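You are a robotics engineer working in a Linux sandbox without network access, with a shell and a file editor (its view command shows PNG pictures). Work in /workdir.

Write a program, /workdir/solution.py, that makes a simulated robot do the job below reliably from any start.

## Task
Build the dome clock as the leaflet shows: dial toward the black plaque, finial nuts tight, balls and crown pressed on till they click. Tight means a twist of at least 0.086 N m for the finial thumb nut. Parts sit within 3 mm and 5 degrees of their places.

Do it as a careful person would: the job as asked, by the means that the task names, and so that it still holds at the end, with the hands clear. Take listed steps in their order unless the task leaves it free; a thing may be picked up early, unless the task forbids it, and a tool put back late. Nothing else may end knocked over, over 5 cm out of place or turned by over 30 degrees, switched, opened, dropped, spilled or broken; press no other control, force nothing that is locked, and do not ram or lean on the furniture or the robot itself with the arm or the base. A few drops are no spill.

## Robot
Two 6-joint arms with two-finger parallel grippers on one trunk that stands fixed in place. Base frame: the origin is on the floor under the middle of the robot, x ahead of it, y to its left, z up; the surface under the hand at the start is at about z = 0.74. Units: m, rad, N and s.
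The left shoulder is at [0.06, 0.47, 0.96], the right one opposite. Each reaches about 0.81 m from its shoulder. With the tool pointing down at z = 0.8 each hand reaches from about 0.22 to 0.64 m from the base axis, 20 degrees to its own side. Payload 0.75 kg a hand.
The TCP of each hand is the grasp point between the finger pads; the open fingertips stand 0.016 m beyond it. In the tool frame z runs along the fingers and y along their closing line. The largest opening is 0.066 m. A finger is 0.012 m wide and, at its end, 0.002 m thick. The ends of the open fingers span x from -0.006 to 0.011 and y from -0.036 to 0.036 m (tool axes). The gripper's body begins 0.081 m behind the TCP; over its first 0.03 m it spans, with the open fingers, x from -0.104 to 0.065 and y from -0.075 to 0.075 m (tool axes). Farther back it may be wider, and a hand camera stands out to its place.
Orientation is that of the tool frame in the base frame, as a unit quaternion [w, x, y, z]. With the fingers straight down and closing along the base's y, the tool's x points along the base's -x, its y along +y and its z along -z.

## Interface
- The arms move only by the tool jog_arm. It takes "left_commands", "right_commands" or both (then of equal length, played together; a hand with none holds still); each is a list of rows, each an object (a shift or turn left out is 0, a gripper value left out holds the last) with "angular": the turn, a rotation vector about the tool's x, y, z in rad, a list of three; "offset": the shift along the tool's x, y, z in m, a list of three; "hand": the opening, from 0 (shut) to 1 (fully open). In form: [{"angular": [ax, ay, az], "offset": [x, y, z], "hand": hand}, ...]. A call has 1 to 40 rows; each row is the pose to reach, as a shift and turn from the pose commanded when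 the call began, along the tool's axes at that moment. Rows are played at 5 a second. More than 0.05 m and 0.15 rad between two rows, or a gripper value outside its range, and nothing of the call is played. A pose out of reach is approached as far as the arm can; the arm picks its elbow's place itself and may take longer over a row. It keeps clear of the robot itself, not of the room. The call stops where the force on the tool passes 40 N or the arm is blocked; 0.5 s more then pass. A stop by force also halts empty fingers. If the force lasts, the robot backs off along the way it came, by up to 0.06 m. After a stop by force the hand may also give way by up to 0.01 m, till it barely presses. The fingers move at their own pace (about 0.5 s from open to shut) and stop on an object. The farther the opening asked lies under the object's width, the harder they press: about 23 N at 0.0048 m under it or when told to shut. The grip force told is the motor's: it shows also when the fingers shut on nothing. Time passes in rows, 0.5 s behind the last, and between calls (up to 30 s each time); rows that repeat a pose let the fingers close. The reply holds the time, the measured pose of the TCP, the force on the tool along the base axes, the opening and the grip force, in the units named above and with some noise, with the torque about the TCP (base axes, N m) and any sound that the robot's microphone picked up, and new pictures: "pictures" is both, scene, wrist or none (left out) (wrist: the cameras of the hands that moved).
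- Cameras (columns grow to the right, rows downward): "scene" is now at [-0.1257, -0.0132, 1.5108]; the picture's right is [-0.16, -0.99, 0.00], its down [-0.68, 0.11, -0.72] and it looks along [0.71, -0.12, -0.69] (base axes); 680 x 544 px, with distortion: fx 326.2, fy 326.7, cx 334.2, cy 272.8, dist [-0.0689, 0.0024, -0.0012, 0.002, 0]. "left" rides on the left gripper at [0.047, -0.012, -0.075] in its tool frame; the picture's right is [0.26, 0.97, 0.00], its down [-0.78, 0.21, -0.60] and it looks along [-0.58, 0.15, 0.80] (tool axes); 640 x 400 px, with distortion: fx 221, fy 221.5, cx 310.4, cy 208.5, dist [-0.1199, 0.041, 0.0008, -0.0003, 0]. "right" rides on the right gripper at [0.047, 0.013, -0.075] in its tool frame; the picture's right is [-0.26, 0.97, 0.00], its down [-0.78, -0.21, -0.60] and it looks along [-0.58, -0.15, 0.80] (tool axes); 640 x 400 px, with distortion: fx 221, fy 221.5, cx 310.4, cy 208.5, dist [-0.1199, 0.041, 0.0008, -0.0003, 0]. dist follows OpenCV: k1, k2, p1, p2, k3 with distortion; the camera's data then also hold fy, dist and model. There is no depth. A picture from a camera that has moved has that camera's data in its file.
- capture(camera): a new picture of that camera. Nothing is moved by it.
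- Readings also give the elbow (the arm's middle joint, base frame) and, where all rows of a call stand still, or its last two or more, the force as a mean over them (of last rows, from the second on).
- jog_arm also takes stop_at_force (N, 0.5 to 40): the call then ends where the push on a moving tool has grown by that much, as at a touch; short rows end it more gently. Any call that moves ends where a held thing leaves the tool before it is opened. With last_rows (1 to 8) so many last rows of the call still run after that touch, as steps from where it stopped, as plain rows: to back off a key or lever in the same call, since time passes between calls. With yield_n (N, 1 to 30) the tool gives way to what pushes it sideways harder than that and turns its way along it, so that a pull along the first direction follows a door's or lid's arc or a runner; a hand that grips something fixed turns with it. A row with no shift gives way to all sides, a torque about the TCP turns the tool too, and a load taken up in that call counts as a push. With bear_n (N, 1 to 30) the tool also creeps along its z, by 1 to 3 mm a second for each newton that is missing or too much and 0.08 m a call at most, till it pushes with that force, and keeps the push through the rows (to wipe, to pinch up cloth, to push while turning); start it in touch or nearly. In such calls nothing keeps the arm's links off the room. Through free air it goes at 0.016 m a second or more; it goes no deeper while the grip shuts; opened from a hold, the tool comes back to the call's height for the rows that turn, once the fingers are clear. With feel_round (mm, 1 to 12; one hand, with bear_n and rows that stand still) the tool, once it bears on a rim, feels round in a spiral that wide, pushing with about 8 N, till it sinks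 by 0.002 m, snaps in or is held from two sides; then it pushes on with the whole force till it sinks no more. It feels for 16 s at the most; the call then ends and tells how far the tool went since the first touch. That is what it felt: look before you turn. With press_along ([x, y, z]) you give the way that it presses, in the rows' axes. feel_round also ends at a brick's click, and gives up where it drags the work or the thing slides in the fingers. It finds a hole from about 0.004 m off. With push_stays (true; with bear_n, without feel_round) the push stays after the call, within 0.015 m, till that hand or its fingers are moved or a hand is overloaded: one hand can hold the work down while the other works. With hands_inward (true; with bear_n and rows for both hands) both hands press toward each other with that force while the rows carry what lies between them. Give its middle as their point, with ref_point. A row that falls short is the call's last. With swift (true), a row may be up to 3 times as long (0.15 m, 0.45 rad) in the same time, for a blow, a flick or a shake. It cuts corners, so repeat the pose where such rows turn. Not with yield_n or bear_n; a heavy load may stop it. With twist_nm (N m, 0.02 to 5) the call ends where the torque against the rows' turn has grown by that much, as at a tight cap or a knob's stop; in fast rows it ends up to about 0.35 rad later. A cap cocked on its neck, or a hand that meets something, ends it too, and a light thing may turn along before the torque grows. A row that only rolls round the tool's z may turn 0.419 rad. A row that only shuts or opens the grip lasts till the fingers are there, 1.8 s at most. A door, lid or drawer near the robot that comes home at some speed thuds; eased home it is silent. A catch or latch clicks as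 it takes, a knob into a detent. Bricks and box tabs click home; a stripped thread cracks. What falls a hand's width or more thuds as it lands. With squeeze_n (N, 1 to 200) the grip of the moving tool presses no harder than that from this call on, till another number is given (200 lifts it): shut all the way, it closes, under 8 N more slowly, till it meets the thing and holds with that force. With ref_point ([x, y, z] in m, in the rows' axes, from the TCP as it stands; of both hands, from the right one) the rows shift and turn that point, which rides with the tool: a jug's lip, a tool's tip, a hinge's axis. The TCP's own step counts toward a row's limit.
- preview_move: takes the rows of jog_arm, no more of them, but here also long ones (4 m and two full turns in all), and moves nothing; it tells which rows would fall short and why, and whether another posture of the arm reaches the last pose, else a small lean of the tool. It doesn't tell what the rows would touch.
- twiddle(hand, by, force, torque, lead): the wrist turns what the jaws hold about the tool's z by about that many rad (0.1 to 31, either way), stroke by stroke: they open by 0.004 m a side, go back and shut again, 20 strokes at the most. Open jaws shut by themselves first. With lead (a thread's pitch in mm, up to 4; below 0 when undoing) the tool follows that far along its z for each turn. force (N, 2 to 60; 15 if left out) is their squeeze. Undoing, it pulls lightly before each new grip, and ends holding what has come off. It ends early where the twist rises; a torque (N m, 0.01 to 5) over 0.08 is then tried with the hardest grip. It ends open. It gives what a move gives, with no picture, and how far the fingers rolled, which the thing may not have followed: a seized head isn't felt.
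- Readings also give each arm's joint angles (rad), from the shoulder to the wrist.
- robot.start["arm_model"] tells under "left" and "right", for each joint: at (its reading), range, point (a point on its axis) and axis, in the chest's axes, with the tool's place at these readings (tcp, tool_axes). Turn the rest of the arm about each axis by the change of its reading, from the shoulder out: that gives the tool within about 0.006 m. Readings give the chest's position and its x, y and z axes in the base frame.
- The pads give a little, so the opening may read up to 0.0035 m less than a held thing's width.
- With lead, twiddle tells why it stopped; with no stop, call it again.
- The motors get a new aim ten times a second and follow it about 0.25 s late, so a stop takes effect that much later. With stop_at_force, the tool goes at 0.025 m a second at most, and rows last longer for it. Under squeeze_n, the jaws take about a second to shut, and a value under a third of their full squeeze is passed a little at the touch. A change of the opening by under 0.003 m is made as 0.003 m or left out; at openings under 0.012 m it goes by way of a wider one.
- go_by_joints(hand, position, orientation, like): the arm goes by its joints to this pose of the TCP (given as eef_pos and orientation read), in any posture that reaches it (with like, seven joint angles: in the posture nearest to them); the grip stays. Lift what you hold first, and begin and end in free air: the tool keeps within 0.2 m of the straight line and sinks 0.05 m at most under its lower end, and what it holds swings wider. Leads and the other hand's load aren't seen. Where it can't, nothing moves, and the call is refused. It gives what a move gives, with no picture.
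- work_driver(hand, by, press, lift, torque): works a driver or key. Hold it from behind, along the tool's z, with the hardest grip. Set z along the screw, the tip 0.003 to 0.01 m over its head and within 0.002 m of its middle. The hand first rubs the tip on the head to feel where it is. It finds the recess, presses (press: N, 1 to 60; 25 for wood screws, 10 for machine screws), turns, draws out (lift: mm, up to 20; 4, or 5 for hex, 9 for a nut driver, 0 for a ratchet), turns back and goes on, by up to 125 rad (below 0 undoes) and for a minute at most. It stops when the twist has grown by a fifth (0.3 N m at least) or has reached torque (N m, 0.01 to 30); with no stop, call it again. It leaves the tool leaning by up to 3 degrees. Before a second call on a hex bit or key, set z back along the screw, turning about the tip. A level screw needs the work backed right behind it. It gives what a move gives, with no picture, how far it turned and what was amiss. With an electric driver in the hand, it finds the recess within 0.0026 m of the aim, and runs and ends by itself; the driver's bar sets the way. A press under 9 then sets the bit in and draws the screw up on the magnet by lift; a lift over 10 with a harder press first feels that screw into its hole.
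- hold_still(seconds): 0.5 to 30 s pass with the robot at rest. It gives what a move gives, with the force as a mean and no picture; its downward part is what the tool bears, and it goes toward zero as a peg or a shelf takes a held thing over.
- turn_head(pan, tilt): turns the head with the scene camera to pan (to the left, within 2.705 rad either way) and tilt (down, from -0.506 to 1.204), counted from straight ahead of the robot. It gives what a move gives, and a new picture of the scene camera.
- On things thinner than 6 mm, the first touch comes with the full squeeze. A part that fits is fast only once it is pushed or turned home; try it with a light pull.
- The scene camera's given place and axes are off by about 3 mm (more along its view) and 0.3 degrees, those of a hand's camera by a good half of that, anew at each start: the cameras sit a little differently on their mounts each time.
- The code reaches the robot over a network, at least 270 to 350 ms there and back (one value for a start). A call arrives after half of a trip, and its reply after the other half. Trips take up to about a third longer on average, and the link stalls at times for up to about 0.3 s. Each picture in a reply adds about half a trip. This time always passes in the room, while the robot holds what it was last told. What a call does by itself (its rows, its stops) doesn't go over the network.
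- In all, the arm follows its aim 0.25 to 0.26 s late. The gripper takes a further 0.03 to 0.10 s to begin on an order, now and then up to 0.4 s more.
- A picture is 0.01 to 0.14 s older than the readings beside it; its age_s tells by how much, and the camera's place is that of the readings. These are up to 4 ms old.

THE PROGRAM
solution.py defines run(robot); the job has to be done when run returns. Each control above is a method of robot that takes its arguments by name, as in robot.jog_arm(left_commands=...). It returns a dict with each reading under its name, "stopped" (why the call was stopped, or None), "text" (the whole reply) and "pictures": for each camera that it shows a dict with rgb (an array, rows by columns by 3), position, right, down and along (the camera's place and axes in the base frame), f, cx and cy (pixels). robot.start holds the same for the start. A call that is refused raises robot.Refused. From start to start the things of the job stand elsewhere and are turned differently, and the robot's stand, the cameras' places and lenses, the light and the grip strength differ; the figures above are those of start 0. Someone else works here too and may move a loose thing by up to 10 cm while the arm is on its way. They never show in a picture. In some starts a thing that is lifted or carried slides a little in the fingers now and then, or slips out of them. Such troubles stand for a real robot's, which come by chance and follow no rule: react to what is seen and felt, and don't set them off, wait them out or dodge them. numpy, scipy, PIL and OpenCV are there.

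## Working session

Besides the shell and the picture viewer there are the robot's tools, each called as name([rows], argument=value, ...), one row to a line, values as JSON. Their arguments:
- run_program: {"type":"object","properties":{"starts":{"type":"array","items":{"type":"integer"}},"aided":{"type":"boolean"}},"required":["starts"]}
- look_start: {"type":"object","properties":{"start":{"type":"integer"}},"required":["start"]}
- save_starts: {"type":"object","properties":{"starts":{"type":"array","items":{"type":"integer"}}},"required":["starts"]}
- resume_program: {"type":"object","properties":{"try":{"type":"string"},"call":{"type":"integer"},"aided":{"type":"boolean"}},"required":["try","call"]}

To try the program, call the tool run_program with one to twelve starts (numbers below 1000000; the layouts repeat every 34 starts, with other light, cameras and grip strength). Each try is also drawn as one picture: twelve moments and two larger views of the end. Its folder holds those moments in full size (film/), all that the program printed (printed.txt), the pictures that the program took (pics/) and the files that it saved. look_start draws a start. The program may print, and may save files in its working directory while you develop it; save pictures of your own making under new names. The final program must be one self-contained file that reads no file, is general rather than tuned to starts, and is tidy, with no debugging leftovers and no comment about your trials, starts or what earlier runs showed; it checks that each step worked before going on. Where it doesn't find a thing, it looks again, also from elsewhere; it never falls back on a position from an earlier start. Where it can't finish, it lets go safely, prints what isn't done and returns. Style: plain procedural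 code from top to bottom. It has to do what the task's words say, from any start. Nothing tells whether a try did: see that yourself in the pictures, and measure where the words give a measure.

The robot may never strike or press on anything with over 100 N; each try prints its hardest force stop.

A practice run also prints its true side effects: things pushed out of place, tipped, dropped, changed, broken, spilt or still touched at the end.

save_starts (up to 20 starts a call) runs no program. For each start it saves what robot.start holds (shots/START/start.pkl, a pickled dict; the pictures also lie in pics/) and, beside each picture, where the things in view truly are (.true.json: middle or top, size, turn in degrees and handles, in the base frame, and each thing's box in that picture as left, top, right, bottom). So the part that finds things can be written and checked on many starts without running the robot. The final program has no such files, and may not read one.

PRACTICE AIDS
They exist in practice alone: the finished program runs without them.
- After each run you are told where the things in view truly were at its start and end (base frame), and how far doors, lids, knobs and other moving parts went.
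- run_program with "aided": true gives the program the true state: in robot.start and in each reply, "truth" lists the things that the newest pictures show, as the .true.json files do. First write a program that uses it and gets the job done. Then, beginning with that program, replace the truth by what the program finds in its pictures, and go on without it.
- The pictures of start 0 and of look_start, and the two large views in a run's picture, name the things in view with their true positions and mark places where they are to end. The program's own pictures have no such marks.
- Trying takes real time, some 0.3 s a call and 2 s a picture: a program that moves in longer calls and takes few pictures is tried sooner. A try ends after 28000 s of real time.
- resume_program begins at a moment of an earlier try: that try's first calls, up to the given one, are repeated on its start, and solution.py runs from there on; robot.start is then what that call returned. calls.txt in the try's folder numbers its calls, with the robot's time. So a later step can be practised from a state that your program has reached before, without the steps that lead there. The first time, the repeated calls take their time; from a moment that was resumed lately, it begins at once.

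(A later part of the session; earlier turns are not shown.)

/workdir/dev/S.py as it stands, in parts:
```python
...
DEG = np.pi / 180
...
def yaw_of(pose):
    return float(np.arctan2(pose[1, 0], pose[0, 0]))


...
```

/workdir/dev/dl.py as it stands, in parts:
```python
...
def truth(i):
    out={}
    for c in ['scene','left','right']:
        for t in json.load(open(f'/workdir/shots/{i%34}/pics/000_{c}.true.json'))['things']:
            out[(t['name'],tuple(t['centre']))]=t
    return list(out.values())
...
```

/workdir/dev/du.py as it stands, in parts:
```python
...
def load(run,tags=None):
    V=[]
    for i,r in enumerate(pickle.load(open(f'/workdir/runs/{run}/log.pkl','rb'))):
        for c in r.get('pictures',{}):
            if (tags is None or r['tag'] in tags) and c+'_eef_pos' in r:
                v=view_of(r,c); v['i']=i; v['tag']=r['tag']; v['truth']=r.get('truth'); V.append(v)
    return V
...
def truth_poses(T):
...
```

```bash
cd /workdir && cat src/d_vision.py src/e_world.py
```

```text
# ---------------------------------------------------------------- pictures

COLOUR_GAIN = {camera: np.ones(3, np.float32) for camera in ERRORS}


def view_of(reply, camera):
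    """A picture with its camera's data and the colour maps that the fits work on."""
    picture = reply["pictures"][camera]
    u, _, vt = np.linalg.svd(np.array([picture["right"], picture["down"], picture["along"]], float).T)
    view = {"camera": camera, "read": pose_of(picture["position"], u @ vt), "dist": np.array(picture["dist"], float),
            "focal": np.array([picture["f"], picture["fy"]]), "centre": np.array([picture["cx"], picture["cy"]])}
    rgb = picture["rgb"].astype(np.float32)
    view["covered"] = np.zeros(rgb.shape[:2], np.uint8)
    if camera != "scene":
        view["joints"] = read_joints(reply, camera)
        view["read"] = pose_of(reply[camera + "_eef_pos"], u @ vt @ MOUNT[camera][:3, :3].T)
        view["opening"] = reply[camera + "_gripper_width"]
    locate(view)
    add_colour_maps(view, rgb)
    return view


def camera_pose(view):
    camera = view["camera"]
    if camera == "scene":
        return twisted(view["read"], ERRORS["scene"])
    return true_pose(camera, view["joints"], view["read"]) @ twisted(MOUNT[camera], ERRORS[camera][11:])


def locate(view):
    """Sets the view's camera pose, and what the fingers hide, by the present calibration."""
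    view["pose"] = camera_pose(view)
    if view["camera"] != "scene":
        view["tool"] = true_pose(view["camera"], view["joints"], view["read"])
        fingers = np.zeros_like(view["covered"])
        for side in (-1, 1):
            paint(view, FINGER[side], view["tool"] @ pose_of([0, side * view["opening"] / 2, 0]), fingers)
        view["covered"] = cv2.dilate(fingers, np.ones((7, 7), np.uint8))


def add_colour_maps(view, rgb):
    """Balances the colours on the green table top, then tells brass, wood and table apart."""
    soft = cv2.GaussianBlur(rgb, (0, 0), 0.7)
    red, green, blue = soft[::4, ::4].transpose(2, 0, 1)
    felt = (green > 1.1 * red) & (green > 1.03 * blue) & (blue > 0.6 * green) & (green > 35)
    if felt.mean() > 0.08:
        gain = np.array([0.8, 1.0, 0.79]) / np.median(soft[::4, ::4][felt] / green[felt][:, None], axis=0)
        COLOUR_GAIN[view["camera"]] = np.clip(gain, 0.8, 1.25).astype(np.float32)
    red, green, blue = (soft * COLOUR_GAIN[view["camera"]]).transpose(2, 0, 1)
    top = np.maximum(red, green)
    blueness = (blue + 3) / (top + 3)
    glint = (green > 195) & (green - blue > 70)
    view["rgb"] = rgb * COLOUR_GAIN[view["camera"]]
    view["table"] = ((green > 1.1 * red) & (blueness > 0.62) & (blueness < 0.95)).astype(np.float32)
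    view["brass"] = np.maximum(np.clip((0.50 - blueness) / 0.1, 0, 1) * (top > 22), glint).astype(np.float32)
    view["wood"] = ((red > 1.18 * green) & (blueness > 0.42) & (blueness < 0.68) & (red > 45)).astype(np.float32)


def pixels_of(view, points):
    """Where points of the base frame fall in the picture."""
    local = carry(inverse(view["pose"]), points)
    depth = np.maximum(local[..., 2], 0.3 * np.hypot(local[..., 0], local[..., 1]) + 1e-6)
    x, y = local[..., 0] / depth, local[..., 1] / depth
    k1, k2, p1, p2, k3 = view["dist"]
    r2 = x * x + y * y
    capped = np.minimum(r2, 3.5)
    scale = 1 + capped * (k1 + capped * (k2 + capped * k3))
    return view["centre"] + view["focal"] * np.stack([x * scale + 2 * p1 * x * y + p2 * (r2 + 2 * x * x),
                                                      y * scale + p1 * (r2 + 2 * y * y) + 2 * p2 * x * y], -1)


def rays_of(view, pixels):
    """The directions in the base frame that pixels look along."""
    seen = (np.asarray(pixels, float) - view["centre"]) / view["focal"]
    k1, k2, p1, p2, k3 = view["dist"]
    x, y = seen[..., 0], seen[..., 1]
    for _ in range(12):
        r2 = x * x + y * y
        scale = 1 + r2 * (k1 + r2 * (k2 + r2 * k3))
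        x, y = ((seen[..., 0] - 2 * p1 * x * y - p2 * (r2 + 2 * x * x)) / scale,
                (seen[..., 1] - p1 * (r2 + 2 * y * y) - 2 * p2 * x * y) / scale)
    return unit(np.stack([x, y, np.ones_like(x)], -1) @ view["pose"][:3, :3].T)


def points_at_height(view, pixels, height):
    rays, eye = rays_of(view, pixels), view["pose"][:3, 3]
    return eye + rays * ((height - eye[2]) / np.minimum(rays[..., 2], -0.02))[..., None]


def paint(view, body, pose, canvas, origin=(0, 0), zoom=1):
    """Fills the body's silhouette into the canvas, whose top left pixel is the picture's pixel 'origin'."""
    ends, _, owner = sight_planes(body, carry(inverse(pose), view["pose"][:3, 3]))
    share = np.linspace(0, 1, 2 if body["radius"] < 0.04 else 6)[:, None]
    points = ends[:, None, 0] * (1 - share) + ends[:, None, 1] * share
    pixels = np.clip((pixels_of(view, carry(pose, points)) - origin + 0.5) * zoom - 0.5, -4000, 4000)
    for number in np.unique(owner):
        ring = pixels[owner == number].reshape(-1, 2)
        offsets = ring - ring.mean(0)
        ring = ring[np.argsort(np.arctan2(offsets[:, 1], offsets[:, 0]))]
        cv2.fillPoly(canvas, [np.round(ring * 16).astype(np.int32)], 1, shift=4)
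    return canvas


def sample(image, pixels):
    pixels = np.asarray(pixels, np.float32)
    return cv2.remap(image, pixels[..., 0], pixels[..., 1], cv2.INTER_LINEAR, borderMode=cv2.BORDER_REPLICATE)


def in_picture(view, pixels, border=3):
    return ((pixels >= border) & (pixels <= np.array(view["covered"].shape[::-1]) - 1 - border)).all(-1)


def in_sight(view, pixels, border=3):
    rows, columns = view["covered"].shape
    x, y = np.round(pixels[..., 0]).astype(int), np.round(pixels[..., 1]).astype(int)
    return in_picture(view, pixels, border) & (view["covered"][np.clip(y, 0, rows - 1), np.clip(x, 0, columns - 1)] == 0)


# ---------------------------------------------------------------- fitting a body to the edges in a picture


def edge_offsets(view, pixels, normals, stuff, reach):
    """How far out along the normals the picture's edge lies (pixels), and where one was found at all."""
    steps = np.arange(-reach - 3, reach + 3.01, 0.5)
    line = pixels[:, None] + normals[:, None] * steps[:, None]
    rgb = sample(view["rgb"], line)
    red, green, blue = rgb[..., 0], rgb[..., 1], rgb[..., 2]
    if stuff in ("brass", "wood"):
        share = ndimage.uniform_filter1d(sample(view[stuff], line), 3, axis=1)
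        jump = share[:, 2:-10] - share[:, 10:-2]
        level = 0.22 * red - blue if stuff == "brass" else red - green
        fall = level[:, :-2] - level[:, 2:]
        if stuff == "brass":
            fall = np.where(green[:, :-2] + red[:, :-2] > 1.5 * (green[:, 2:] + red[:, 2:]), np.abs(fall), fall)
        fall = fall[:, 4:-4]
        score = (jump > 0.45) * fall[:, 1:-1] / (fall.max(1, keepdims=True).clip(4, None))
        least = 3.0
    else:
        change = rgb[:, :-2] - rgb[:, 2:]
        fall = {"any": np.linalg.norm(change, axis=2) / 1.5, "dark": -change.mean(2), "pale": change[..., 2]}[stuff][:, 4:-4]
        score = np.sqrt(np.clip(fall[:, 1:-1] / fall.max(1, keepdims=True).clip(3, None), 0, 1))
        least = 2.0
    peak = (fall[:, 1:-1] >= fall[:, :-2]) & (fall[:, 1:-1] >= fall[:, 2:]) & (fall[:, 1:-1] > least)
    score = peak * np.minimum(score, 0.7) * (1 - 0.6 * np.abs(steps[6:-6]) / reach)
    best, rows = score.argmax(1), np.arange(len(pixels))
    before, here, after = fall[rows, best], fall[rows, best + 1], fall[rows, best + 2]
    offsets = steps[6:-6][best] + 0.25 * (after - before) / np.maximum(2 * here - before - after, 1e-3)
    found = (score[rows, best] > 0.1) & in_sight(view, pixels + normals * np.clip(offsets, -reach, reach)[:, None])
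    return np.where(found, offsets, 0.0), found


def edge_terms(view, body, pose, stuff, reach):
    """Misfits along the outline (pixels), their slopes by a twist of the pose, and the count of points in sight."""
    eye = carry(inverse(pose), view["pose"][:3, 3])
    pixel = 1 / view["focal"][0]
    size = body["radius"] / max(norm(body["middle"] - eye), 0.02) / pixel
    points, along, outward = outline(body, eye, np.clip(size / 25, 1.0, 3.0) * pixel, 1.2 * pixel)
    points, along, outward = carry(pose, points), along @ pose[:3, :3].T, outward @ pose[:3, :3].T
    pixels = pixels_of(view, points)
    seen = in_sight(view, pixels)
    if not seen.any():
        return np.zeros(0), np.zeros((0, 6)), 0, np.zeros((0, 2))
    points, along, outward, pixels = points[seen], along[seen], outward[seen], pixels[seen]
    slope = (pixels_of(view, points[:, None] + 1e-5 * np.eye(3)) - pixels[:, None]) / 1e-5
    tangent = unit(np.einsum("nk,nkj->nj", along, slope))
    normals = np.c_[tangent[:, 1], -tangent[:, 0]]
    normals *= np.sign((normals * np.einsum("nk,nkj->nj", outward, slope)).sum(1))[:, None]
    offsets, found = edge_offsets(view, pixels, normals, stuff, reach)
    push = np.einsum("nkj,nj->nk", slope, normals)
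    slopes = np.c_[push, np.cross(points - pose[:3, 3], push)]
    return offsets[found], slopes[found], len(points), (pixels + normals * offsets[:, None])[found]


def edge_weights(misfits, reach):
    """Weights that discount stray edges; neighbouring points share their errors, hence the wide spread."""
    return 1 / (1 + (misfits / max(0.6, reach / 4)) ** 2) ** 2 / max(0.7, reach / 3) ** 2


def fit(view, features, pose, spread, reaches=(6, 4, 3, 2, 2)):
    """The pose that suits the picture's edges best, starting from one that is good to 'spread' (or that covariance).

    Also tells the share of the visible outline that lies on edges, the count of such points, and the
    information and pull that the edges alone put on a twist of the pose. Blur and gloss make outlines
    look a little fatter or thinner, so that is fitted along as a seventh unknown.
    """
    first, prior = pose, np.zeros((7, 7))
    prior[:6, :6] = np.diag(1 / np.maximum(spread, 1e-6) ** 2) if np.ndim(spread) == 1 else np.linalg.inv(spread)
    prior[6, 6] = 1 / 0.35 ** 2
    for reach in reaches:
        terms = [edge_terms(view, body, pose, stuff, reach) for body, stuff in features]
        misfits, slopes = np.concatenate([t[0] for t in terms]), np.vstack([t[1] for t in terms])
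        slopes = np.c_[slopes, np.ones(len(slopes))]
        step, drift = np.zeros(7), np.r_[twist_between(first, pose), 0]
        for soften in (2, 1, 1):
            weighted = slopes.T * edge_weights(misfits - slopes @ step, reach * soften) * min(1, 120 / max(len(misfits), 1))
            step = np.linalg.solve(weighted @ slopes + prior, weighted @ misfits - prior @ drift)
        pose = twisted(pose, step[:6])
    good = int((np.abs(misfits - slopes @ step) < 1.0).sum())
    whole, pull = weighted @ slopes, weighted @ (misfits - slopes[:, :6] @ step[:6])
    by_swell = whole[:6, 6] / (whole[6, 6] + prior[6, 6])
    return {"pose": pose, "share": good / max(sum(t[2] for t in terms), 1), "count": good,
            "information": whole[:6, :6] - np.outer(by_swell, whole[6, :6]), "pull": pull[:6] - by_swell * pull[6]}


def match(view, body, stuff, pose, within):
    """Shifts the body level by up to 'within' (m) to where its silhouette best covers the stuff: score and pose."""
    middle = carry(pose, body["middle"])
    centre = pixels_of(view, middle)
    scale = np.linalg.norm(pixels_of(view, middle + 1e-3 * np.eye(3)) - centre, axis=1).max() / 1e-3
    if not in_picture(view, centre, -0.4 * body["radius"] * scale):
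        return -1.0, pose
    zoom = min(1.0, 24 / (body["radius"] * scale))
    half, slack = int(1.5 * body["radius"] * scale * zoom) + 4, int(within * scale * zoom) + 1
    origin = centre - half / zoom + 0.5 / zoom - 0.5
    inner = paint(view, body, pose, np.zeros((2 * half, 2 * half), np.uint8), origin, zoom)
    width = 2 * int(np.clip(0.25 * body["radius"] * scale * zoom, 2, 6)) + 1
    ring = cv2.dilate(inner, cv2.getStructuringElement(cv2.MORPH_ELLIPSE, (width, width))) - inner
    steps = (np.arange(2 * (half + slack)) - slack + 0.5) / zoom - 0.5
    pixels = origin + np.stack(np.meshgrid(steps, steps), -1)
    visible = in_sight(view, pixels, 0).astype(np.float32)
    shown = sample(view[stuff], pixels) * visible
    hit, area, spill, rim = [cv2.matchTemplate(image, shape.astype(np.float32), cv2.TM_CCORR)
                             for shape in (inner, ring) for image in (shown, visible)]
    score = hit / np.maximum(area, 0.55 * inner.sum() + 1) - spill / np.maximum(rim, 0.3 * ring.sum() + 1)
    row, column = np.unravel_index(score.argmax(), score.shape)
    moved = points_at_height(view, centre + (np.array([column, row]) - slack) / zoom, middle[2])
    return float(score.max()), shifted(pose, moved - middle)


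# ---------------------------------------------------------------- what is where, and the calibration

THINGS = {}  # by name: kind, pose, stay, and where it is: "loose", "built", or the hand that holds it
STAYS = []  # each time a thing rested somewhere: its pose, the guess before, and its sightings
DOUBT = {"errors": None}
STANDING = np.array([0.05, 0.05, 0.0003, 0.002, 0.002, 1.0])
VIEW_NOISE = np.diag([0.00025] * 3 + [0.001] * 3) ** 2


def put(name, kind, pose, spread=STANDING, where="loose"):
    """Notes that a thing has come to rest at about this pose."""
    stay = {"pose": pose, "guess": pose, "prior": np.diag(1 / np.square(spread)), "sightings": []}
    THINGS[name] = {"name": name, "kind": kind, "stay": stay, "where": where}
    STAYS.append(stay)
    return THINGS[name]


def place_of(thing):
    if thing["where"] in HANDS:
        return tool_now(thing["where"]) @ thing["in_hand"]
    return thing["stay"]["pose"]


def error_slopes(view, point):
    """How a pose at this point, fixed to the view's camera, moves with each of the calibration's unknowns."""
    camera, eye = view["camera"], camera_pose(view)[:3, 3]

    def turns(axes, origins):
        return np.c_[np.cross(axes, point - origins), axes]

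    def shifts(axes):
        return np.c_[axes, np.zeros((3, 3))]

    if camera == "scene":
        rows, first = [shifts(np.eye(3)), turns(np.eye(3), eye)], 2 * len(ARM_SPREAD)
    else:
        tool, origins, axes = links(camera, view["joints"] + ERRORS[camera][:6])
        rows = [turns(axes, origins), shifts(np.eye(3)), turns(np.eye(3)[:2], SHOULDER[camera]),
                shifts(tool[:3, :3].T), turns(tool[:3, :3].T, eye)]
        first = HANDS.index(camera) * len(ARM_SPREAD)
    rows = np.vstack(rows)
    slopes = np.zeros((6, 2 * len(ARM_SPREAD) + 6))
    slopes[:, first:first + len(rows)] = rows.T
    return slopes


def add_sighting(thing, view, found):
    soften = np.linalg.inv(np.eye(6) + found["information"] @ VIEW_NOISE * (9 if view["camera"] == "scene" else 1))
    sighting = {key: view.get(key) for key in ("camera", "joints", "read")}
    sighting.update(relative=inverse(view["pose"]) @ found["pose"], information=soften @ found["information"],
                    pull=soften @ found["pull"])
    thing["stay"]["sightings"].append(sighting)


def stay_terms(stay):
    """The normal equations of a stay's sightings; the unknowns are a twist of its pose, then the calibration."""
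    count = 6 + 2 * len(ARM_SPREAD) + 6
    normal, pull = np.zeros((count, count)), np.zeros(count)
    normal[:6, :6], pull[:6] = stay["prior"], stay["prior"] @ twist_between(stay["pose"], stay["guess"])
    for sighting in stay["sightings"]:
        seen = camera_pose(sighting) @ sighting["relative"]
        off = twist_between(seen, stay["pose"])
        slopes = np.c_[np.eye(6), -error_slopes(sighting, seen[:3, 3])]
        strain = sighting["pull"] - sighting["information"] @ off
        weight = 1.0
        if sighting.get("tried"):
            weight = 1 / (1 + strain @ np.linalg.solve(sighting["information"] + np.diag([1e4] * 3 + [10] * 3), strain) / 30)
        sighting["tried"] = True
        normal += weight * slopes.T @ sighting["information"] @ slopes
        pull += weight * slopes.T @ strain
    return normal, pull


def calibrate(rounds=2):
    """Fits the arms' and cameras' errors and all resting poses to all sightings so far."""
    spread = np.concatenate(list(ERROR_SPREAD.values()))
    current = [thing["stay"] for thing in THINGS.values()]
    STAYS[:] = [stay for stay in STAYS if len(stay["sightings"]) > 1 or any(stay is other for other in current)]
    for _ in range(rounds):
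        errors = np.concatenate(list(ERRORS.values()))
        normal, pull = np.diag(1 / spread ** 2), -errors / spread ** 2
        for stay in STAYS:
            own, own_pull = stay_terms(stay)
            stay["doubt"] = np.linalg.inv(own[:6, :6])
            stay["follows"], stay["step"] = -stay["doubt"] @ own[:6, 6:], stay["doubt"] @ own_pull[:6]
            normal += own[6:, 6:] + own[6:, :6] @ stay["follows"]
            pull += own_pull[6:] - own[6:, :6] @ stay["step"]
        DOUBT["errors"] = np.linalg.inv(normal)
        step = DOUBT["errors"] @ pull
        for name, part in zip(ERRORS, np.split(errors + step, [len(ARM_SPREAD), 2 * len(ARM_SPREAD)])):
            ERRORS[name] = part
        for stay in STAYS:
            stay["pose"] = twisted(stay["pose"], stay["step"] + stay["follows"] @ step)


def doubt_in_view(thing, view):
    """The covariance of the thing's pose as this view's camera would see it."""
    stay = thing["stay"]
    if "doubt" not in stay:
        calibrate(1)
    slopes = stay["follows"] - error_slopes(view, stay["pose"][:3, 3])
    return stay["doubt"] + slopes @ DOUBT["errors"] @ slopes.T + 4 * VIEW_NOISE


def without_others(view, name=None):
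    """The view with all brass things but this one counted as covered."""
    others = np.zeros_like(view["covered"])
    for thing in THINGS.values():
        if thing["name"] != name and thing["kind"] not in ("board", "block"):
            body, pose = KINDS[thing["kind"]]["features"][0][0], place_of(thing)
            if thing["where"] == view["camera"]:
                pose = view["tool"] @ thing["in_hand"]
            middle = carry(inverse(view["pose"]) @ pose, body["middle"])
            if middle[2] > 0.3 * norm(middle):
                paint(view, body, pose, others)
    return dict(view, covered=view["covered"] | cv2.dilate(others, np.ones((5, 5), np.uint8)))


def pixel_doubt(view, point, covariance):
    """How many pixels a point with this covariance may be off."""
    slope = (pixels_of(view, point + 1e-4 * np.eye(3)) - pixels_of(view, point)) / 1e-4
    return float(np.sqrt(np.linalg.eigvalsh(slope.T @ covariance @ slope)[-1]))


def measure(thing, view, within=0.0):
    """Fits a resting thing in the view, first seeking it 'within' so far of its place. None if it doesn't show well."""
    kind, pose = KINDS[thing["kind"]], thing["stay"]["pose"]
    body, stuff = kind["features"][0]
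    middle = carry(inverse(view["pose"]) @ pose, body["middle"])
    if middle[2] < 0.45 * norm(middle):
        return None
    covariance, view = doubt_in_view(thing, view), without_others(view, thing["name"])
    doubt = pixel_doubt(view, pose[:3, 3], covariance[:3, :3])
    if doubt > 1.5 or within:
        covariance = covariance + np.diag([within, within, 0, 0, 0, 0]) ** 2
        score, pose = match(view, body, stuff, pose, max(within, 3 * np.sqrt(np.trace(covariance[:3, :3]))))
        if score < 0.45:
            return None
    size = body["radius"] / norm(middle) * view["focal"][0]
    reaches = [reach for reach in (12, 8, 5, 3) if reach < max(3.5, min(size / 3.5, 3 * doubt + 3 + 1000 * within))]
    found = fit(view, kind["features"], pose, covariance, reaches + [2, 2])
    return found if found["share"] > 0.45 and found["count"] >= 12 else None


def notice(view, names=None):
    """Adds a sighting for each loose thing that shows where it is expected, the large ones first."""
    seen = []
    for thing in sorted(THINGS.values(), key=lambda thing: -KINDS[thing["kind"]]["features"][0][0]["radius"]):
        if thing["where"] == "loose" and (names is None or thing["name"] in names):
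            found = measure(thing, view)
            if found:
                add_sighting(thing, view, found)
                seen.append(thing["name"])
                if len(seen) == 1 and norm(twist_between(thing["stay"]["pose"], found["pose"])[:3]) > 0.002:
                    calibrate()
                    locate(view)
    calibrate()
    locate(view)
    return seen
```

```bash
cd /workdir && cat src/f_motion.py src/g_planning.py dev/du.py dev/build.py solution.py
```

```text
# ---------------------------------------------------------------- moving the soft arms

NOW = {"robot": None, "reply": None, "heard": ""}
ARMS = {hand: {"aim": None, "trim": np.zeros(6), "way": np.zeros(6), "opening": 0.066} for hand in HANDS}
WIDEST = 0.066
DEAD_BAND = np.array([0.0055, 0.010, 0.006, 0.003, 0.003, 0.0065])


def order(control, **arguments):
    reply = NOW["reply"] = getattr(NOW["robot"], control)(**arguments)
    NOW["heard"] += " ".join(str(value) for key, value in reply.items() if "sound" in key)
    return reply


def tool_now(hand):
    return true_pose(hand, read_joints(NOW["reply"], hand), read_pose(NOW["reply"], hand))


def joints_now(hand):
    q = read_joints(NOW["reply"], hand)
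    fine = true_joints(hand, tool_now(hand), q)
    return q if fine is None or np.abs(fine - q).max() > 0.02 else fine


def width_now(hand):
    return NOW["reply"][hand + "_gripper_width"]


def held_by(hand):
    return next((thing for thing in THINGS.values() if thing["where"] == hand), None)


def aim_for(hand, q):
    """The pose to command so that the joints, which sag and trail, come to rest at q."""
    tool, origins, _ = links(hand, q)
    out = [norm((point - SHOULDER[hand])[:2]) for point in (origins[2], origins[3], tool[:3, 3] - 0.1 * tool[:3, 2])]
    sag = np.array([0, 0.010 - 0.037 * np.dot(out, [0.45, 0.3, 0.6]), -0.003, 0, 0, 0])
    return tool_at(hand, q + sag + ARMS[hand]["trim"] + DEAD_BAND * ARMS[hand]["way"])


def play(hand, aims, opening=None, **options):
    """Sends poses to command as rows, with more between them where they lie far apart."""
    arm, rows = ARMS[hand], []
    for aim in aims:
        last = rows[-1] if rows else arm["aim"]
        twist = twist_between(last, aim)
        count = int(max(norm(twist[:3]) / 0.045, norm(twist[3:]) / 0.14)) + 1
        rows += [between(last, aim, k / count) for k in range(1, count + 1)]
    if opening is not None:
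        arm["opening"] = float(np.clip(opening, 0, WIDEST))
    while rows:
        steps = [inverse(arm["aim"]) @ row for row in rows[:40]]
        count = next((k for k, step in enumerate(steps) if norm(vector_of(step[:3, :3])) > 2.5), len(steps))
        commands = [{"offset": step[:3, 3].tolist(), "angular": vector_of(step[:3, :3]).tolist()} for step in steps[:count]]
        if opening is not None:
            commands[0]["hand"] = arm["opening"] / WIDEST
        more = options if count == len(rows) else dict(options, pictures="none")
        reply = order("jog_arm", **{hand + "_commands": commands, "pictures": "none", **more})
        arm["aim"], rows = rows[count - 1], rows[count:]
        if reply["stopped"] or "commanded pose is now" in reply["text"]:
            arm.update(aim=read_pose(reply, hand), trim=np.zeros(6))
            return False
    return True


def set_opening(hand, opening, **options):
    play(hand, [ARMS[hand]["aim"]] * 2, opening, **options)


def picture(hand):
    play(hand, [ARMS[hand]["aim"]], pictures="wrist")
    return view_of(NOW["reply"], hand)


def slide(hand, goal, pace=0.02, learn=True, start=None, **options):
    """One straight move to the goal; what it falls short by is added to later moves."""
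    arm, aims = ARMS[hand], []
    start = tool_now(hand) if start is None else start
    twist, q = twist_between(start, goal), joints_now(hand)
    count = int(max(norm(twist[:3]) / pace, norm(twist[3:]) / (4 * pace))) + 1
    q = true_joints(hand, start, q)
    for k in range(1, count + 1):
        ahead = None if q is None else true_joints(hand, between(start, goal, k / count), q)
        if ahead is None:
            raise RuntimeError("a straight move leaves the reach of the %s arm" % hand)
        arm["way"] = np.where(np.abs(ahead - q) * count > 0.25 * DEAD_BAND, np.sign(ahead - q), arm["way"])
        q = ahead
        aims.append(aim_for(hand, q))
    done = play(hand, aims + aims[-1:], **options)
    if done and learn:
        arm["trim"] = np.clip(arm["trim"] + 0.8 * np.clip(q - joints_now(hand), -0.015, 0.015), -0.06, 0.06)
    return done


def settle(hand, goal, tolerance=0.0015, tries=4, **options):
    """Straight moves till the tool is at the goal; its height may be off by twice the tolerance."""
    for _ in range(tries):
        if not slide(hand, goal, **options):
            return False
        off = goal[:3, 3] - tool_now(hand)[:3, 3]
        if norm(off * [1, 1, 0.5]) < tolerance:
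            break
    return True


def swing(hand, q):
    """Goes by the joints to these angles."""
    arm, here = ARMS[hand], joints_now(hand)
    arm.update(trim=np.zeros(6), way=np.sign(q - here))
    aim = aim_for(hand, q)
    x, y, z, w = Rotation.from_matrix(aim[:3, :3]).as_quat().tolist()
    reply = order("go_by_joints", hand=hand, position=aim[:3, 3].tolist(), orientation=[w, x, y, z],
                  like=np.insert(q, 2, 0.0).tolist())
    arm["aim"] = read_pose(reply, hand) if reply["stopped"] else aim
    return not reply["stopped"]


# ---------------------------------------------------------------- clearance, postures and ways

ROOM = {"leaflet": np.zeros((0, 3)), "free": None}
PARKED = np.array([0.1, -0.75, 2.0, 0.0, 1.75, 0.0])
FLIP = pose_of(rot=np.diag([-1.0, 1.0, -1.0]))


def own_body_points():
    a, z = np.meshgrid(np.arange(0, 6.28, 0.15), np.arange(0.83, 1.03, 0.02))
    radius = np.where(z < 0.92, 0.115, 0.075)
    column = np.c_[(radius * np.cos(a)).ravel(), (radius * np.sin(a)).ravel(), z.ravel()]
    x, y = np.meshgrid(np.arange(0.02, 0.161, 0.02), np.arange(-0.7, 0.7, 0.02))
    plate = np.c_[x.ravel(), y.ravel(), np.full(x.size, 0.845)]
    return np.vstack([plate, plate[x.ravel() > 0.15] - 0.03 * UP, plate[x.ravel() > 0.15] - 0.06 * UP]
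                     + [column + SHOULDER[hand] * [1, 1, 0] for hand in HANDS])


OWN_BODY = own_body_points()


def obstacles(but=(), extra=()):
    """Points on everything that stands about, but for the named things."""
    clouds = [carry(place_of(thing), KINDS[thing["kind"]]["skin"]) for thing in THINGS.values()
              if thing["name"] not in but and thing["where"] not in HANDS]
    return np.vstack(clouds + [ROOM["leaflet"], OWN_BODY] + list(extra))


def block_distance(block, points, limit):
    low, high = block["corners"].min(0) - limit, block["corners"].max(0) + limit
    points = points[((points > low) & (points < high)).all(1)]
    if len(points) == 0:
        return limit
    return min(limit, float((points @ block["planes"][:, :3].T + block["planes"][:, 3]).max(1).min()))


def clearance(hand, q, opening, cloud, load=None, limit=0.02):
    """The least room (m) that fingers, hand, forearm and a load (kind, pose in the hand) have at these joint angles.

    The table counts as an obstacle for all but the fingertips and the load, which only must not enter it.
    """
    tool = true_tool(hand, q)
    middle = carry(tool, [0, 0, -0.06])
    near = cloud[np.abs(cloud - middle).max(1) < (0.36 if load else 0.2)]
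    local = carry(inverse(tool), near)
    rooms = [limit]
    for block in PALM:
        rooms += [block_distance(block, local, limit + 0.002) - 0.002, carry(tool, block["corners"])[:, 2].min() - TABLE - 0.001]
    for side in (-1, 1):
        shift = np.array([0, side * opening / 2, 0])
        for block in FINGER_BLOCKS[side]:
            low = carry(tool, block["corners"] + shift)[:, 2].min() - TABLE
            rooms += [block_distance(block, local - shift, limit), limit if low > 0.0008 else low - 0.0008]
    if load:
        hull = KINDS[load[0]]["hull"]
        low = carry(tool @ load[1], hull["corners"])[:, 2].min() - TABLE
        rooms += [block_distance(hull, carry(inverse(load[1]), local), limit), low + 0.005]
    _, origins, _ = links(hand, q)
    elbow, wrist = origins[2], origins[3]
    tall = cloud[cloud[:, 2] > min(elbow[2], wrist[2]) - 0.08]
    if len(tall):
        share = np.clip((tall - elbow) @ (wrist - elbow) / FOREARM ** 2, 0, 1)
        rooms.append(np.linalg.norm(tall - elbow - share[:, None] * (wrist - elbow), axis=1).min() - 0.05)
    return min(rooms)


def strain(q):
    """How awkward a posture is: near a stop, stretched out, or with a straight wrist (1 is a lot)."""
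    if q is None or (q < JOINT_LOW + 0.1).any() or (q > JOINT_HIGH - 0.1).any() or q[2] < 0.5 or abs(q[3]) > 2.0:
        return np.inf
    return (max(0.0, 0.95 - q[2]) / 0.45) ** 2 + (max(0.0, 0.45 - abs(q[4])) / 0.25) ** 2 + 0.15 * q[3] ** 2 + 0.01 * q[5] ** 2


def joints_along(hand, poses, near=None):
    """Joint angles for the poses in turn, in one posture, or None where that can't be."""
    path = []
    for pose in poses:
        q = true_joints(hand, pose, path[-1] if path else near)
        if strain(q) == np.inf or (path and np.abs(q - path[-1]).max() > 0.9):
            return None
        path.append(q)
    return path


def way_room(hand, stops, opening, cloud, load, enough):
    """The least room along a way by the joints; close to its ends less is asked for."""
    least = np.inf
    ends = [true_tool(hand, stops[k])[:3, 3] for k in (0, -1)]
    for a, b in zip(stops, stops[1:]):
        count = int(np.abs((b - a) * [1, 1, 1, 0.4, 0.5, 0.3]).max() / 0.035) + 2
        for q in np.linspace(a, b, count)[1:]:
            away = min(norm(true_tool(hand, q)[:3, 3] - end) for end in ends)
            wanted = min(0.03, 0.002 + 0.3 * away)
            least = min(least, clearance(hand, q, opening, cloud, load, 0.031) - wanted)
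            if least < enough:
                return least
    return least


def travel(hand, goal):
    """Takes the arm to these joint angles by a way that keeps clear of things, leaning it back where need be."""
    other = HANDS[1 - HANDS.index(hand)]
    if np.abs(joints_now(other) - PARKED).max() > 0.15 and goal is not PARKED:
        travel(other, PARKED)
    here, thing = joints_now(hand), held_by(hand)
    if np.abs(goal - here).max() < 0.02:
        return
    load, cloud = thing and (thing["kind"], thing["in_hand"]), obstacles()
    back = np.array([0, -1.0, 0, 0, 0, 0])
    ways = [[here, goal]]
    for lean in (0.15, 0.3, 0.5, 0.8):
        for tuck in (0, -0.6, 0.6):
            up = lean * (back + [0, 0, tuck, 0, -min(tuck, 0), 0])
            ways += [[here, (here + goal) / 2 + up, goal], [here, here + up, goal + up, goal]]
    best = (-np.inf, None)
    for stops in ways:
        stops = [np.clip(q, JOINT_LOW + [0.05, 0.05, 0.4, 0.05, 0.05, 0.05], JOINT_HIGH - 0.05) for q in stops]
        room = way_room(hand, stops, width_now(hand), cloud, load, best[0])
        best = max(best, (room, stops), key=lambda way: way[0])
        if room >= 0:
            break
    if best[0] < -0.015:
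        raise RuntimeError("the %s arm has no clear way" % hand)
    for q in best[1][1:]:
        if not swing(hand, q):
            raise RuntimeError("the %s arm was stopped on its way" % hand)
import sys; sys.path.insert(0,'/workdir/dev')
import build
if open('/workdir/dev/S.py').read()!=build.source(): open('/workdir/dev/S.py','w').write(build.source())
import S, pickle, json, glob, numpy as np, cv2
from S import *
from sheet import *
from dl import truth
np.set_printoptions(suppress=True,linewidth=200,precision=2)
def load(run,tags=None):
    V=[]
    for i,r in enumerate(pickle.load(open(f'/workdir/runs/{run}/log.pkl','rb'))):
        for c in r.get('pictures',{}):
            if (tags is None or r['tag'] in tags) and c+'_eef_pos' in r:
                v=view_of(r,c); v['i']=i; v['tag']=r['tag']; v['truth']=r.get('truth'); V.append(v)
    return V
def overlay(view,items,box=None,zoom=3,edges=False,size=None,gain=1):
    """items: (body,pose,stuff)"""
    H,W=view['covered'].shape
    if box is None:
        P=np.vstack([pixels_of(view,carry(p,np.vstack(b['corners']))) for b,p,*_ in items]); lo=P.min(0);hi=P.max(0); c=(lo+hi)/2; r=min((hi-lo).max()/2+8,200)
        box=(int(c[0]-r),int(c[1]-r),int(c[0]-r)+int(2*r),int(c[1]-r)+int(2*r))
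    if size: zoom=size/(box[2]-box[0])
    im=Image.fromarray(np.clip(view['rgb']*gain,0,255).astype(np.uint8)).crop(box); im=im.resize((round(im.size[0]*zoom),round(im.size[1]*zoom)),Image.BICUBIC); d=ImageDraw.Draw(im)
    for b,p,*st in items:
        eye=carry(inverse(p),view['pose'][:3,3]); X,_,_=outline(b,eye,4/zoom/view['focal'][0],0.3/221)
        for u in (pixels_of(view,carry(p,X))-box[:2]+.5)*zoom-.5: d.point(tuple(np.round(u)),fill=(255,0,255)); d.point(tuple(np.round(u)+[1,0]),fill=(255,0,255))
        if edges and st:
            for u in (edge_terms(view,b,p,st[0],3)[3]-box[:2]+.5)*zoom-.5: d.point(tuple(np.round(u)),fill=(0,255,255))
    return im
def cal12():
    for h,e in (('left',[7.9,-1.0,3.3,-25.5,-19.0,24.9, -2.9,-1.7,.5, 5.3,-1.1, -1.6,-.4,.6,-1.3,-2.9,1.0]),('right',[1.5,-14.9,1.5,-1.1,-32.7,61.2, -6.4,-.2,-.6, -3.7,10.4, -.6,-.2,-1.2,.5,-3.3,.4])): ERRORS[h][:]=np.array(e)/1000
def rectified(view,centre,half,size=400,up=None,gain=1):
    """A virtual pinhole view looking straight at 'centre', +-half m across, vertical up."""
    eye=view['pose'][:3,3]; z=unit(np.array(centre)-eye); up=UP if up is None else np.array(up,float)
    x=unit(np.cross(z,up)); y=np.cross(z,x)
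    g=(np.arange(size)+.5)/size*2-1
    P=np.array(centre)+half*(g[None,:,None]*x+g[:,None,None]*y)
    px=pixels_of(view,P).astype(np.float32)
    im=cv2.remap(view['rgb'],px[...,0],px[...,1],cv2.INTER_CUBIC)
    def proj(X):
        d=np.asarray(X)-eye; d=d/(d@z)[...,None]*norm(np.array(centre)-eye)
        return np.stack([d@x,d@y],-1)/half*size/2+size/2-.5
    return Image.fromarray(np.clip(im*gain,0,255).astype(np.uint8)),proj
def show(view,centre,half,items=(),size=400,up=None,gain=1,step=3):
    im,proj=rectified(view,centre,half,size,up,gain); d=ImageDraw.Draw(im)
    for b,p,*st in items:
        eye=carry(inverse(p),view['pose'][:3,3]); dist=norm(np.array(centre)-view['pose'][:3,3])
        X,_,_=outline(b,eye,step*2*half/size/dist,0.2/221)
        for u in proj(carry(p,X)): d.point(tuple(np.round(u)),fill=(255,0,255))
    return im
NAMES={'clock base':'base','pendulum':'pendulum','clock pillar':'pillar','clock platform':'platform','clock movement':'movement','glass dome':'dome','pendulum ball':'ball','finial thumb nut':'nut','clock crown':'crown','clock parts board':'board','crown block':'block'}
def truth_poses(T):
    out=[]
    for t in T:
        k=NAMES.get(t['name'])
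        if not k: continue
        x,y,z=t['centre']; R=rot_z(t['yaw']*DEG); foot=t['foot_top_z'][0]
        if k in('nut','crown') and t['tilt']>45:
            R=R@rot_z(np.pi*(k=='crown'))@rot_y(np.pi/2); p=np.array([x,y,foot+{'nut':.008,'crown':.0084}[k]])-R[:,2]*{'nut':.014,'crown':.017}[k]
        else: p=np.array([x,y,.7595 if k=='platform' and abs(foot-.76)<.002 else foot])+R@[0,{'base':.001,'movement':.002}.get(k,0),0]
        out.append((k,pose_of(p,R)))
    return out
def seed(T,noise=0,spread=None,rng=np.random.default_rng(0)):
    THINGS.clear(); STAYS.clear(); n={}
    for k,p in truth_poses(T):
        n[k]=n.get(k,-1)+1; name=k+(str(n[k]) if k in('ball','nut','pillar') else '')
        put(name,k,twisted(p,np.r_[rng.normal(size=2)*noise,0,0,0,rng.normal()*noise*5]),np.array([.01,.01,.0003,.002,.002,.1]) if spread is None else spread)
def compare(T):
    P=truth_poses(T); out=[]
    for t in THINGS.values():
        c=[p for k,p in P if k==t['kind']]
        if not c: continue
        p=place_of(t); mid=KINDS[t['kind']]['features'][0][0]['middle']*(t['kind'] in('nut','crown','ball')); q=min(c,key=lambda q:gap(p,q)); n=KINDS[t['kind']]['turns']
        ang=wrap(yaw_of(p)-yaw_of(q),2*np.pi/n)/DEG if n else np.arccos(np.clip(p[:3,2]@q[:3,2],-1,1))/DEG
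        out.append((t['name'],(carry(p,mid)-carry(q,mid))*1e3,ang,len(t['stay']['sightings'])))
    return out
def pcompare(T): print('; '.join(f"{n} {d[0]:.1f},{d[1]:.1f},{d[2]:.1f} {a:.1f}° n{k}" for n,d,a,k in compare(T)))
import glob,sys
def source(): return ''.join(open(f).read() for f in sorted(glob.glob('/workdir/src/*.py')))
if __name__=='__main__':
    open('/workdir/dev/S.py','w').write(source())
import sys; sys.path.insert(0,'/workdir/dev')
from dl import *
import kin
def run(robot):
    D=Dev(robot); h='left'
    D.goj('right',[0.22,-0.45,1.1],ori(0,0))
    p=np.array([0.30,0.0,0.90]); R=ori(-65,0)
    D.goj(h,p+[0,0,.05],R); D.move(h,p,R,hold=1); q=kin.ik(h,p,R)
    for j in (4,3,0,2,5):
        for s in [1]*7+[-1]*14+[1]*7:
            q=q+s*0.003*np.eye(6)[j]*(1.5 if j==2 else 1); D.move(h,*kin.fk(h,q),tag='step%d'%j)
    D.save()
```

View /workdir/start0/pics/000_scene.png

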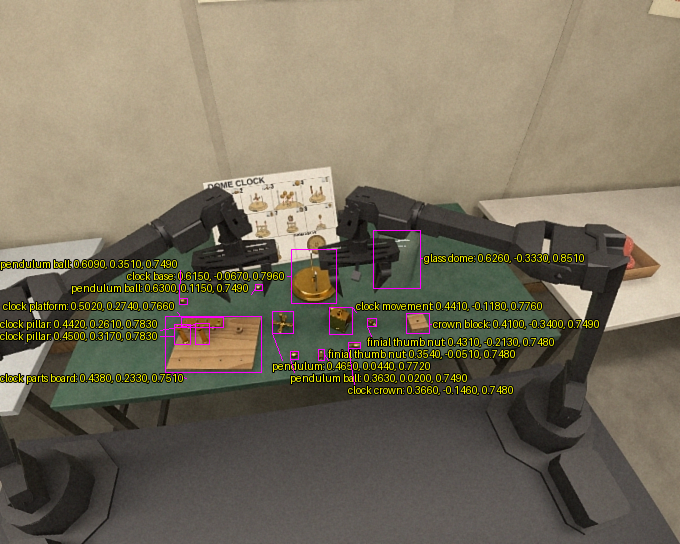

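```bash
cd /workdir && cat dev/dl.py dev/sheet.py && ls runs/008_start12 shots/12 shots/12/pics && python3 -c "
import json
for t in json.load(open('shots/12/pics/'+[f for f in __import__('os').listdir('shots/12/pics') if 'scene.true' in f][0])): print(t)
" | cut -c1-400
```

```text
import numpy as np, pickle, json
from scipy.spatial.transform import Rotation as Rot
def q2R(q): return Rot.from_quat([q[1],q[2],q[3],q[0]]).as_matrix()
def R2q(R):
    x,y,z,w=Rot.from_matrix(R).as_quat(); return [float(w),float(x),float(y),float(z)]
DOWN=np.diag([-1.,1,-1])
SH={'left':np.array([0.06,0.47,0.96]),'right':np.array([0.06,-0.47,0.96])}
def ori(yaw=0,pitch=0,roll=0):
    return Rot.from_euler('z',yaw,degrees=True).as_matrix()@Rot.from_euler('y',-pitch,degrees=True).as_matrix()@DOWN@Rot.from_euler('z',roll,degrees=True).as_matrix()
def az(h,p): return np.degrees(np.arctan2(p[1]-SH[h][1],p[0]-SH[h][0]))
class Dev:
    def __init__(s,robot):
        s.r=robot; st=robot.start; s.last=st; s.log=[]; s.f=open('log.txt','w')
        s.cmd={h:(np.array(st[h+'_eef_pos']),q2R(st[h+'_orientation'])) for h in ('left','right')}
    def rec(s,r,tag):
        s.last=r
        d={k:v for k,v in r.items()}; d['tag']=tag; d['cmd']=dict(s.cmd)
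        s.log.append(d)
    def out(s,*a): print(*a,file=s.f,flush=True)
    def save(s): pickle.dump(s.log,open('log.pkl','wb'))
    def show(s,h,r,tag=''):
        p,R=s.cmd[h]; e=np.array(r[h+'_eef_pos'])-p; a=Rot.from_matrix(q2R(r[h+'_orientation'])@R.T).as_rotvec(degrees=True)
        extra=[l for l in r['text'].split('\n') if not l.startswith(('left_','right_','chest','head','time')) and 'joints allow' not in l]
        s.out(f"{r['time']:6.1f} {tag} {h} at {np.round(r[h+'_eef_pos'],4)} err {np.round(e*1000,1)} {np.round(a,1)} F {r[h+'_wrist_force']} T {r[h+'_wrist_torque']} w {r[h+'_gripper_width']} g {r[h+'_gripper_force']}",r['stopped'],extra)
    def move(s,h,p,R,pics='none',tag='',hand=None,step=0.035,hold=0,**kw):
        p0,R0=s.cmd[h]; p=np.array(p,float)
        d=R0.T@(p-p0); rv=Rot.from_matrix(R0.T@R).as_rotvec()
        n=int(max(np.linalg.norm(d)/step,np.linalg.norm(rv)/0.14))+1
        rows=[{'offset':(d*k/n).tolist(),'angular':(rv*k/n).tolist()} for k in list(range(1,n+1))+[n]*hold]
        if hand is not None:
            for r in rows: r['hand']=hand
        r=s.r.jog_arm(**{h+'_commands':rows},pictures=pics,**kw)
        s.cmd[h]=(p,R); s.rec(r,tag); s.show(h,r,tag)
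        return r
    def goj(s,h,p,R,tag=''):
        r=s.r.go_by_joints(hand=h,position=list(map(float,p)),orientation=R2q(R))
        s.cmd[h]=(np.array(p,float),R); s.rec(r,tag); s.show(h,r,tag)
        return r
def truth(i):
    out={}
    for c in ['scene','left','right']:
        for t in json.load(open(f'/workdir/shots/{i%34}/pics/000_{c}.true.json'))['things']:
            out[(t['name'],tuple(t['centre']))]=t
    return list(out.values())
def find(T,name): return [t for t in T if t['name']==name]
import sys,pickle,numpy as np
from PIL import Image,ImageDraw
def sheet(ims,cols,out,labels=None):
    w=max(i.size[0] for i in ims);h=max(i.size[1] for i in ims)
    W=Image.new('RGB',(w*cols,h*((len(ims)+cols-1)//cols)))
    for j,im in enumerate(ims):
        im=im.copy()
        if labels: ImageDraw.Draw(im).text((3,3),str(labels[j]),fill=(255,255,0))
        W.paste(im,((j%cols)*w,(j//cols)*h))
    W.save(out)
runs/008_start12:
calls.txt
film
film.png
log.pkl
log.txt
pics
printed.txt
solution.py

shots/12:
pics
start.pkl

shots/12/pics:
000_left.json
000_left.png
000_left.true.json
000_right.json
000_right.png
000_right.true.json
000_scene.json
000_scene.png
000_scene.true.json
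time_s
things
```

```bash
cd /workdir && python3 -c "
import sys; sys.path.insert(0,'dev')
from du import *
for t in truth(12): print({k:v for k,v in t.items() if k not in('box',)})
print()
for i in range(34):
    P=truth_poses(truth(i)); d={}
    for k,p in P: d.setdefault(k,[]).append(p)
    f=lambda k:' '.join('(%.2f,%.2f)'%tuple(p[:2,3]) for p in d.get(k,[]))
    print(i,'base',f('base'),'%4.0f'%(yaw_of(d['base'][0])/DEG),'board',f('board'),'%4.0f'%(yaw_of(d['board'][0])/DEG),'dome',f('dome'),'mv',f('movement'),'%4.0f'%(yaw_of(d['movement'][0])/DEG),'blk',f('block'))
" | cut -c1-330
```

```text
{'name': 'clock base', 'centre': [0.392, 0.031, 0.796], 'size': [0.154, 0.156, 0.113], 'yaw': 172.0, 'tilt': 0, 'foot_top_z': [0.74, 0.853]}
{'name': 'pendulum', 'centre': [0.521, 0.209, 0.772], 'size': [0.047, 0.047, 0.064], 'yaw': 101.0, 'tilt': 0, 'foot_top_z': [0.74, 0.804]}
{'name': 'clock pillar', 'centre': [0.387, 0.372, 0.783], 'size': [0.017, 0.016, 0.07], 'yaw': -98.0, 'tilt': 0, 'foot_top_z': [0.748, 0.818]}
{'name': 'clock pillar', 'centre': [0.38, 0.317, 0.783], 'size': [0.017, 0.016, 0.07], 'yaw': -98.0, 'tilt': 0, 'foot_top_z': [0.748, 0.818]}
{'name': 'clock platform', 'centre': [0.44, 0.33, 0.766], 'size': [0.116, 0.028, 0.013], 'yaw': -98.0, 'tilt': 0, 'foot_top_z': [0.76, 0.773]}
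{'name': 'clock movement', 'centre': [0.478, -0.171, 0.776], 'size': [0.062, 0.032, 0.072], 'yaw': 145.0, 'tilt': 0, 'foot_top_z': [0.74, 0.812]}
{'name': 'glass dome', 'centre': [0.633, -0.269, 0.851], 'size': [0.134, 0.134, 0.222], 'yaw': -78.0, 'tilt': 0, 'foot_top_z': [0.74, 0.962]}
{'name': 'pendulum ball', 'centre': [0.43, 0.474, 0.749], 'size': [0.021, 0.021, 0.019], 'yaw': 40.0, 'tilt': 0, 'foot_top_z': [0.74, 0.759]}
{'name': 'pendulum ball', 'centre': [0.258, 0.04, 0.749], 'size': [0.021, 0.021, 0.019], 'yaw': -6.0, 'tilt': 0, 'foot_top_z': [0.74, 0.759]}
{'name': 'pendulum ball', 'centre': [0.346, 0.463, 0.749], 'size': [0.021, 0.021, 0.019], 'yaw': 121.0, 'tilt': 0, 'foot_top_z': [0.74, 0.759]}
{'name': 'pendulum ball', 'centre': [0.566, 0.276, 0.749], 'size': [0.021, 0.021, 0.019], 'yaw': -46.0, 'tilt': 0, 'foot_top_z': [0.74, 0.759]}
{'name': 'finial thumb nut', 'centre': [0.537, -0.074, 0.748], 'size': [0.016, 0.016, 0.028], 'yaw': 97.0, 'tilt': 90, 'foot_top_z': [0.74, 0.756]}
{'name': 'finial thumb nut', 'centre': [0.493, -0.102, 0.748], 'size': [0.016, 0.016, 0.028], 'yaw': 136.0, 'tilt': 90, 'foot_top_z': [0.74, 0.756]}
{'name': 'clock crown', 'centre': [0.237, -0.023, 0.748], 'size': [0.017, 0.017, 0.034], 'yaw': 57.0, 'tilt': 90, 'foot_top_z': [0.74, 0.757]}
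{'name': 'clock parts board', 'centre': [0.376, 0.288, 0.751], 'size': [0.23, 0.17, 0.022], 'yaw': -98.0, 'tilt': 0, 'foot_top_z': [0.74, 0.762]}
{'name': 'crown block', 'centre': [0.31, -0.24, 0.749], 'size': [0.05, 0.05, 0.019], 'yaw': -90.0, 'tilt': 0, 'foot_top_z': [0.74, 0.759]}

0 base (0.61,-0.07)    2 board (0.44,0.23)  -98 dome (0.63,-0.33) mv (0.44,-0.12)   53 blk (0.41,-0.34)
1 base (0.50,-0.05) -168 board (0.50,0.23)  -93 dome (0.54,-0.41) mv (0.34,-0.17)   43 blk (0.31,-0.29)
2 base (0.57,0.01)  131 board (0.43,0.26)  -92 dome (0.64,-0.31) mv (0.33,-0.01)  -83 blk (0.41,-0.24)
3 base (0.34,-0.01)   99 board (0.35,0.29)  -92 dome (0.42,-0.35) mv (0.49,0.02)  -16 blk (0.26,-0.24)
4 base (0.39,-0.09)  161 board (0.48,0.17)  -72 dome (0.55,-0.39) mv (0.66,-0.20) -153 blk (0.31,-0.29)
5 base (0.53,-0.10)  -90 board (0.50,0.21)  -90 dome (0.57,-0.32) mv (0.67,-0.17)  145 blk (0.41,-0.34)
6 base (0.49,-0.03)  178 board (0.44,0.21)  -96 dome (0.50,-0.29) mv (0.41,-0.16) -179 blk (0.36,-0.29)
7 base (0.51,-0.00) -175 board (0.50,0.40)  -90 dome (0.48,-0.24) mv (0.38,-0.06) -128 blk (0.31,-0.19)
8 base (0.50,0.11)  -41 board (0.40,0.41)  -90 dome (0.47,-0.25) mv (0.29,0.03)   37 blk (0.31,-0.14)
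9 base (0.47,0.13) -179 board (0.38,0.37)  -85 dome (0.56,-0.26) mv (0.32,0.16)  159 blk (0.31,-0.19)
10 base (0.47,0.12) -174 board (0.47,0.42)  -90 dome (0.66,-0.14) mv (0.50,-0.10)   87 blk (0.36,-0.14)
11 base (0.46,0.15)    0 board (0.45,0.36)  -90 dome (0.63,-0.23) mv (0.44,-0.04)   27 blk (0.36,-0.19)
12 base (0.39,0.03)  172 board (0.38,0.29)  -98 dome (0.63,-0.27) mv (0.48,-0.17)  145 blk (0.31,-0.24)
13 base (0.54,0.09)   11 board (0.48,0.35)  -96 dome (0.53,-0.24) mv (0.41,-0.10)    2 blk (0.36,-0.19)
14 base (0.52,-0.00)  -98 board (0.51,0.30)  -81 dome (0.54,-0.27) mv (0.29,-0.21) -113 blk (0.31,-0.29)
15 base (0.50,-0.03)  -91 board (0.48,0.34)  -74 dome (0.43,-0.22) mv (0.37,0.11)   43 blk (0.31,-0.24)
16 base (0.42,-0.04)   87 board (0.38,0.24)  -93 dome (0.34,-0.44) mv (0.31,-0.22)   -9 blk (0.31,-0.29)
17 base (0.55,-0.01)   24 board (0.50,0.27)  -90 dome (0.47,-0.44) mv (0.53,-0.22)  178 blk (0.41,-0.29)
18 base (0.47,-0.08) -162 board (0.40,0.28)  -90 dome (0.50,-0.30) mv (0.31,-0.37)  149 blk (0.31,-0.29)
19 base (0.41,0.08)    6 board (0.40,0.32)  -90 dome (0.52,-0.28) mv (0.38,-0.05) -176 blk (0.31,-0.24)
20 base (0.53,0.10)   77 board (0.41,0.44) -102 dome (0.44,-0.34) mv (0.36,-0.06)  -96 blk (0.31,-0.14)
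21 base (0.50,0.12)  170 board (0.40,0.41)  -90 dome (0.32,-0.29) mv (0.32,0.20) -164 blk (0.31,-0.14)
22 base (0.52,0.08)   91 board (0.47,0.29)  -86 dome (0.53,-0.30) mv (0.30,-0.10)  -72 blk (0.31,-0.24)
23 base (0.49,-0.01)  167 board (0.44,0.35)  -90 dome (0.53,-0.28) mv (0.31,0.18) -118 blk (0.36,-0.24)
24 base (0.59,0.09)  -52 board (0.50,0.36)  -90 dome (0.63,-0.31) mv (0.36,0.08)   77 blk (0.41,-0.19)
25 base (0.49,-0.06) -153 board (0.48,0.25)  -62 dome (0.56,-0.46) mv (0.32,-0.18)   44 blk (0.31,-0.34)
26 base (0.57,0.18)  -16 board (0.45,0.41)  -90 dome (0.63,-0.14) mv (0.33,0.01)  158 blk (0.36,-0.14)
27 base (0.35,0.03)  -18 board (0.40,0.27)  -90 dome (0.51,-0.34) mv (0.51,-0.10)  176 blk (0.31,-0.29)
28 base (0.47,-0.04)  -85 board (0.49,0.24) -107 dome (0.52,-0.28) mv (0.62,-0.09)  143 blk (0.36,-0.34)
29 base (0.32,0.02)  -80 board (0.40,0.32)  -94 dome (0.53,-0.31) mv (0.27,-0.16)   -3 blk (0.31,-0.24)
30 base (0.50,0.11) -145 board (0.51,0.36)  -88 dome (0.57,-0.31) mv (0.45,-0.09)   30 blk (0.41,-0.19)
31 base (0.52,0.09)  -86 board (0.37,0.42)  -95 dome (0.57,-0.18) mv (0.50,0.25) -123 blk (0.31,-0.14)
32 base (0.49,-0.00)   78 board (0.47,0.34) -122 dome (0.42,-0.18) mv (0.37,-0.31)   15 blk (0.31,-0.24)
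33 base (0.43,0.04)    5 board (0.36,0.40) -112 dome (0.50,-0.30) mv (0.36,-0.11)  108 blk (0.31,-0.19)
```

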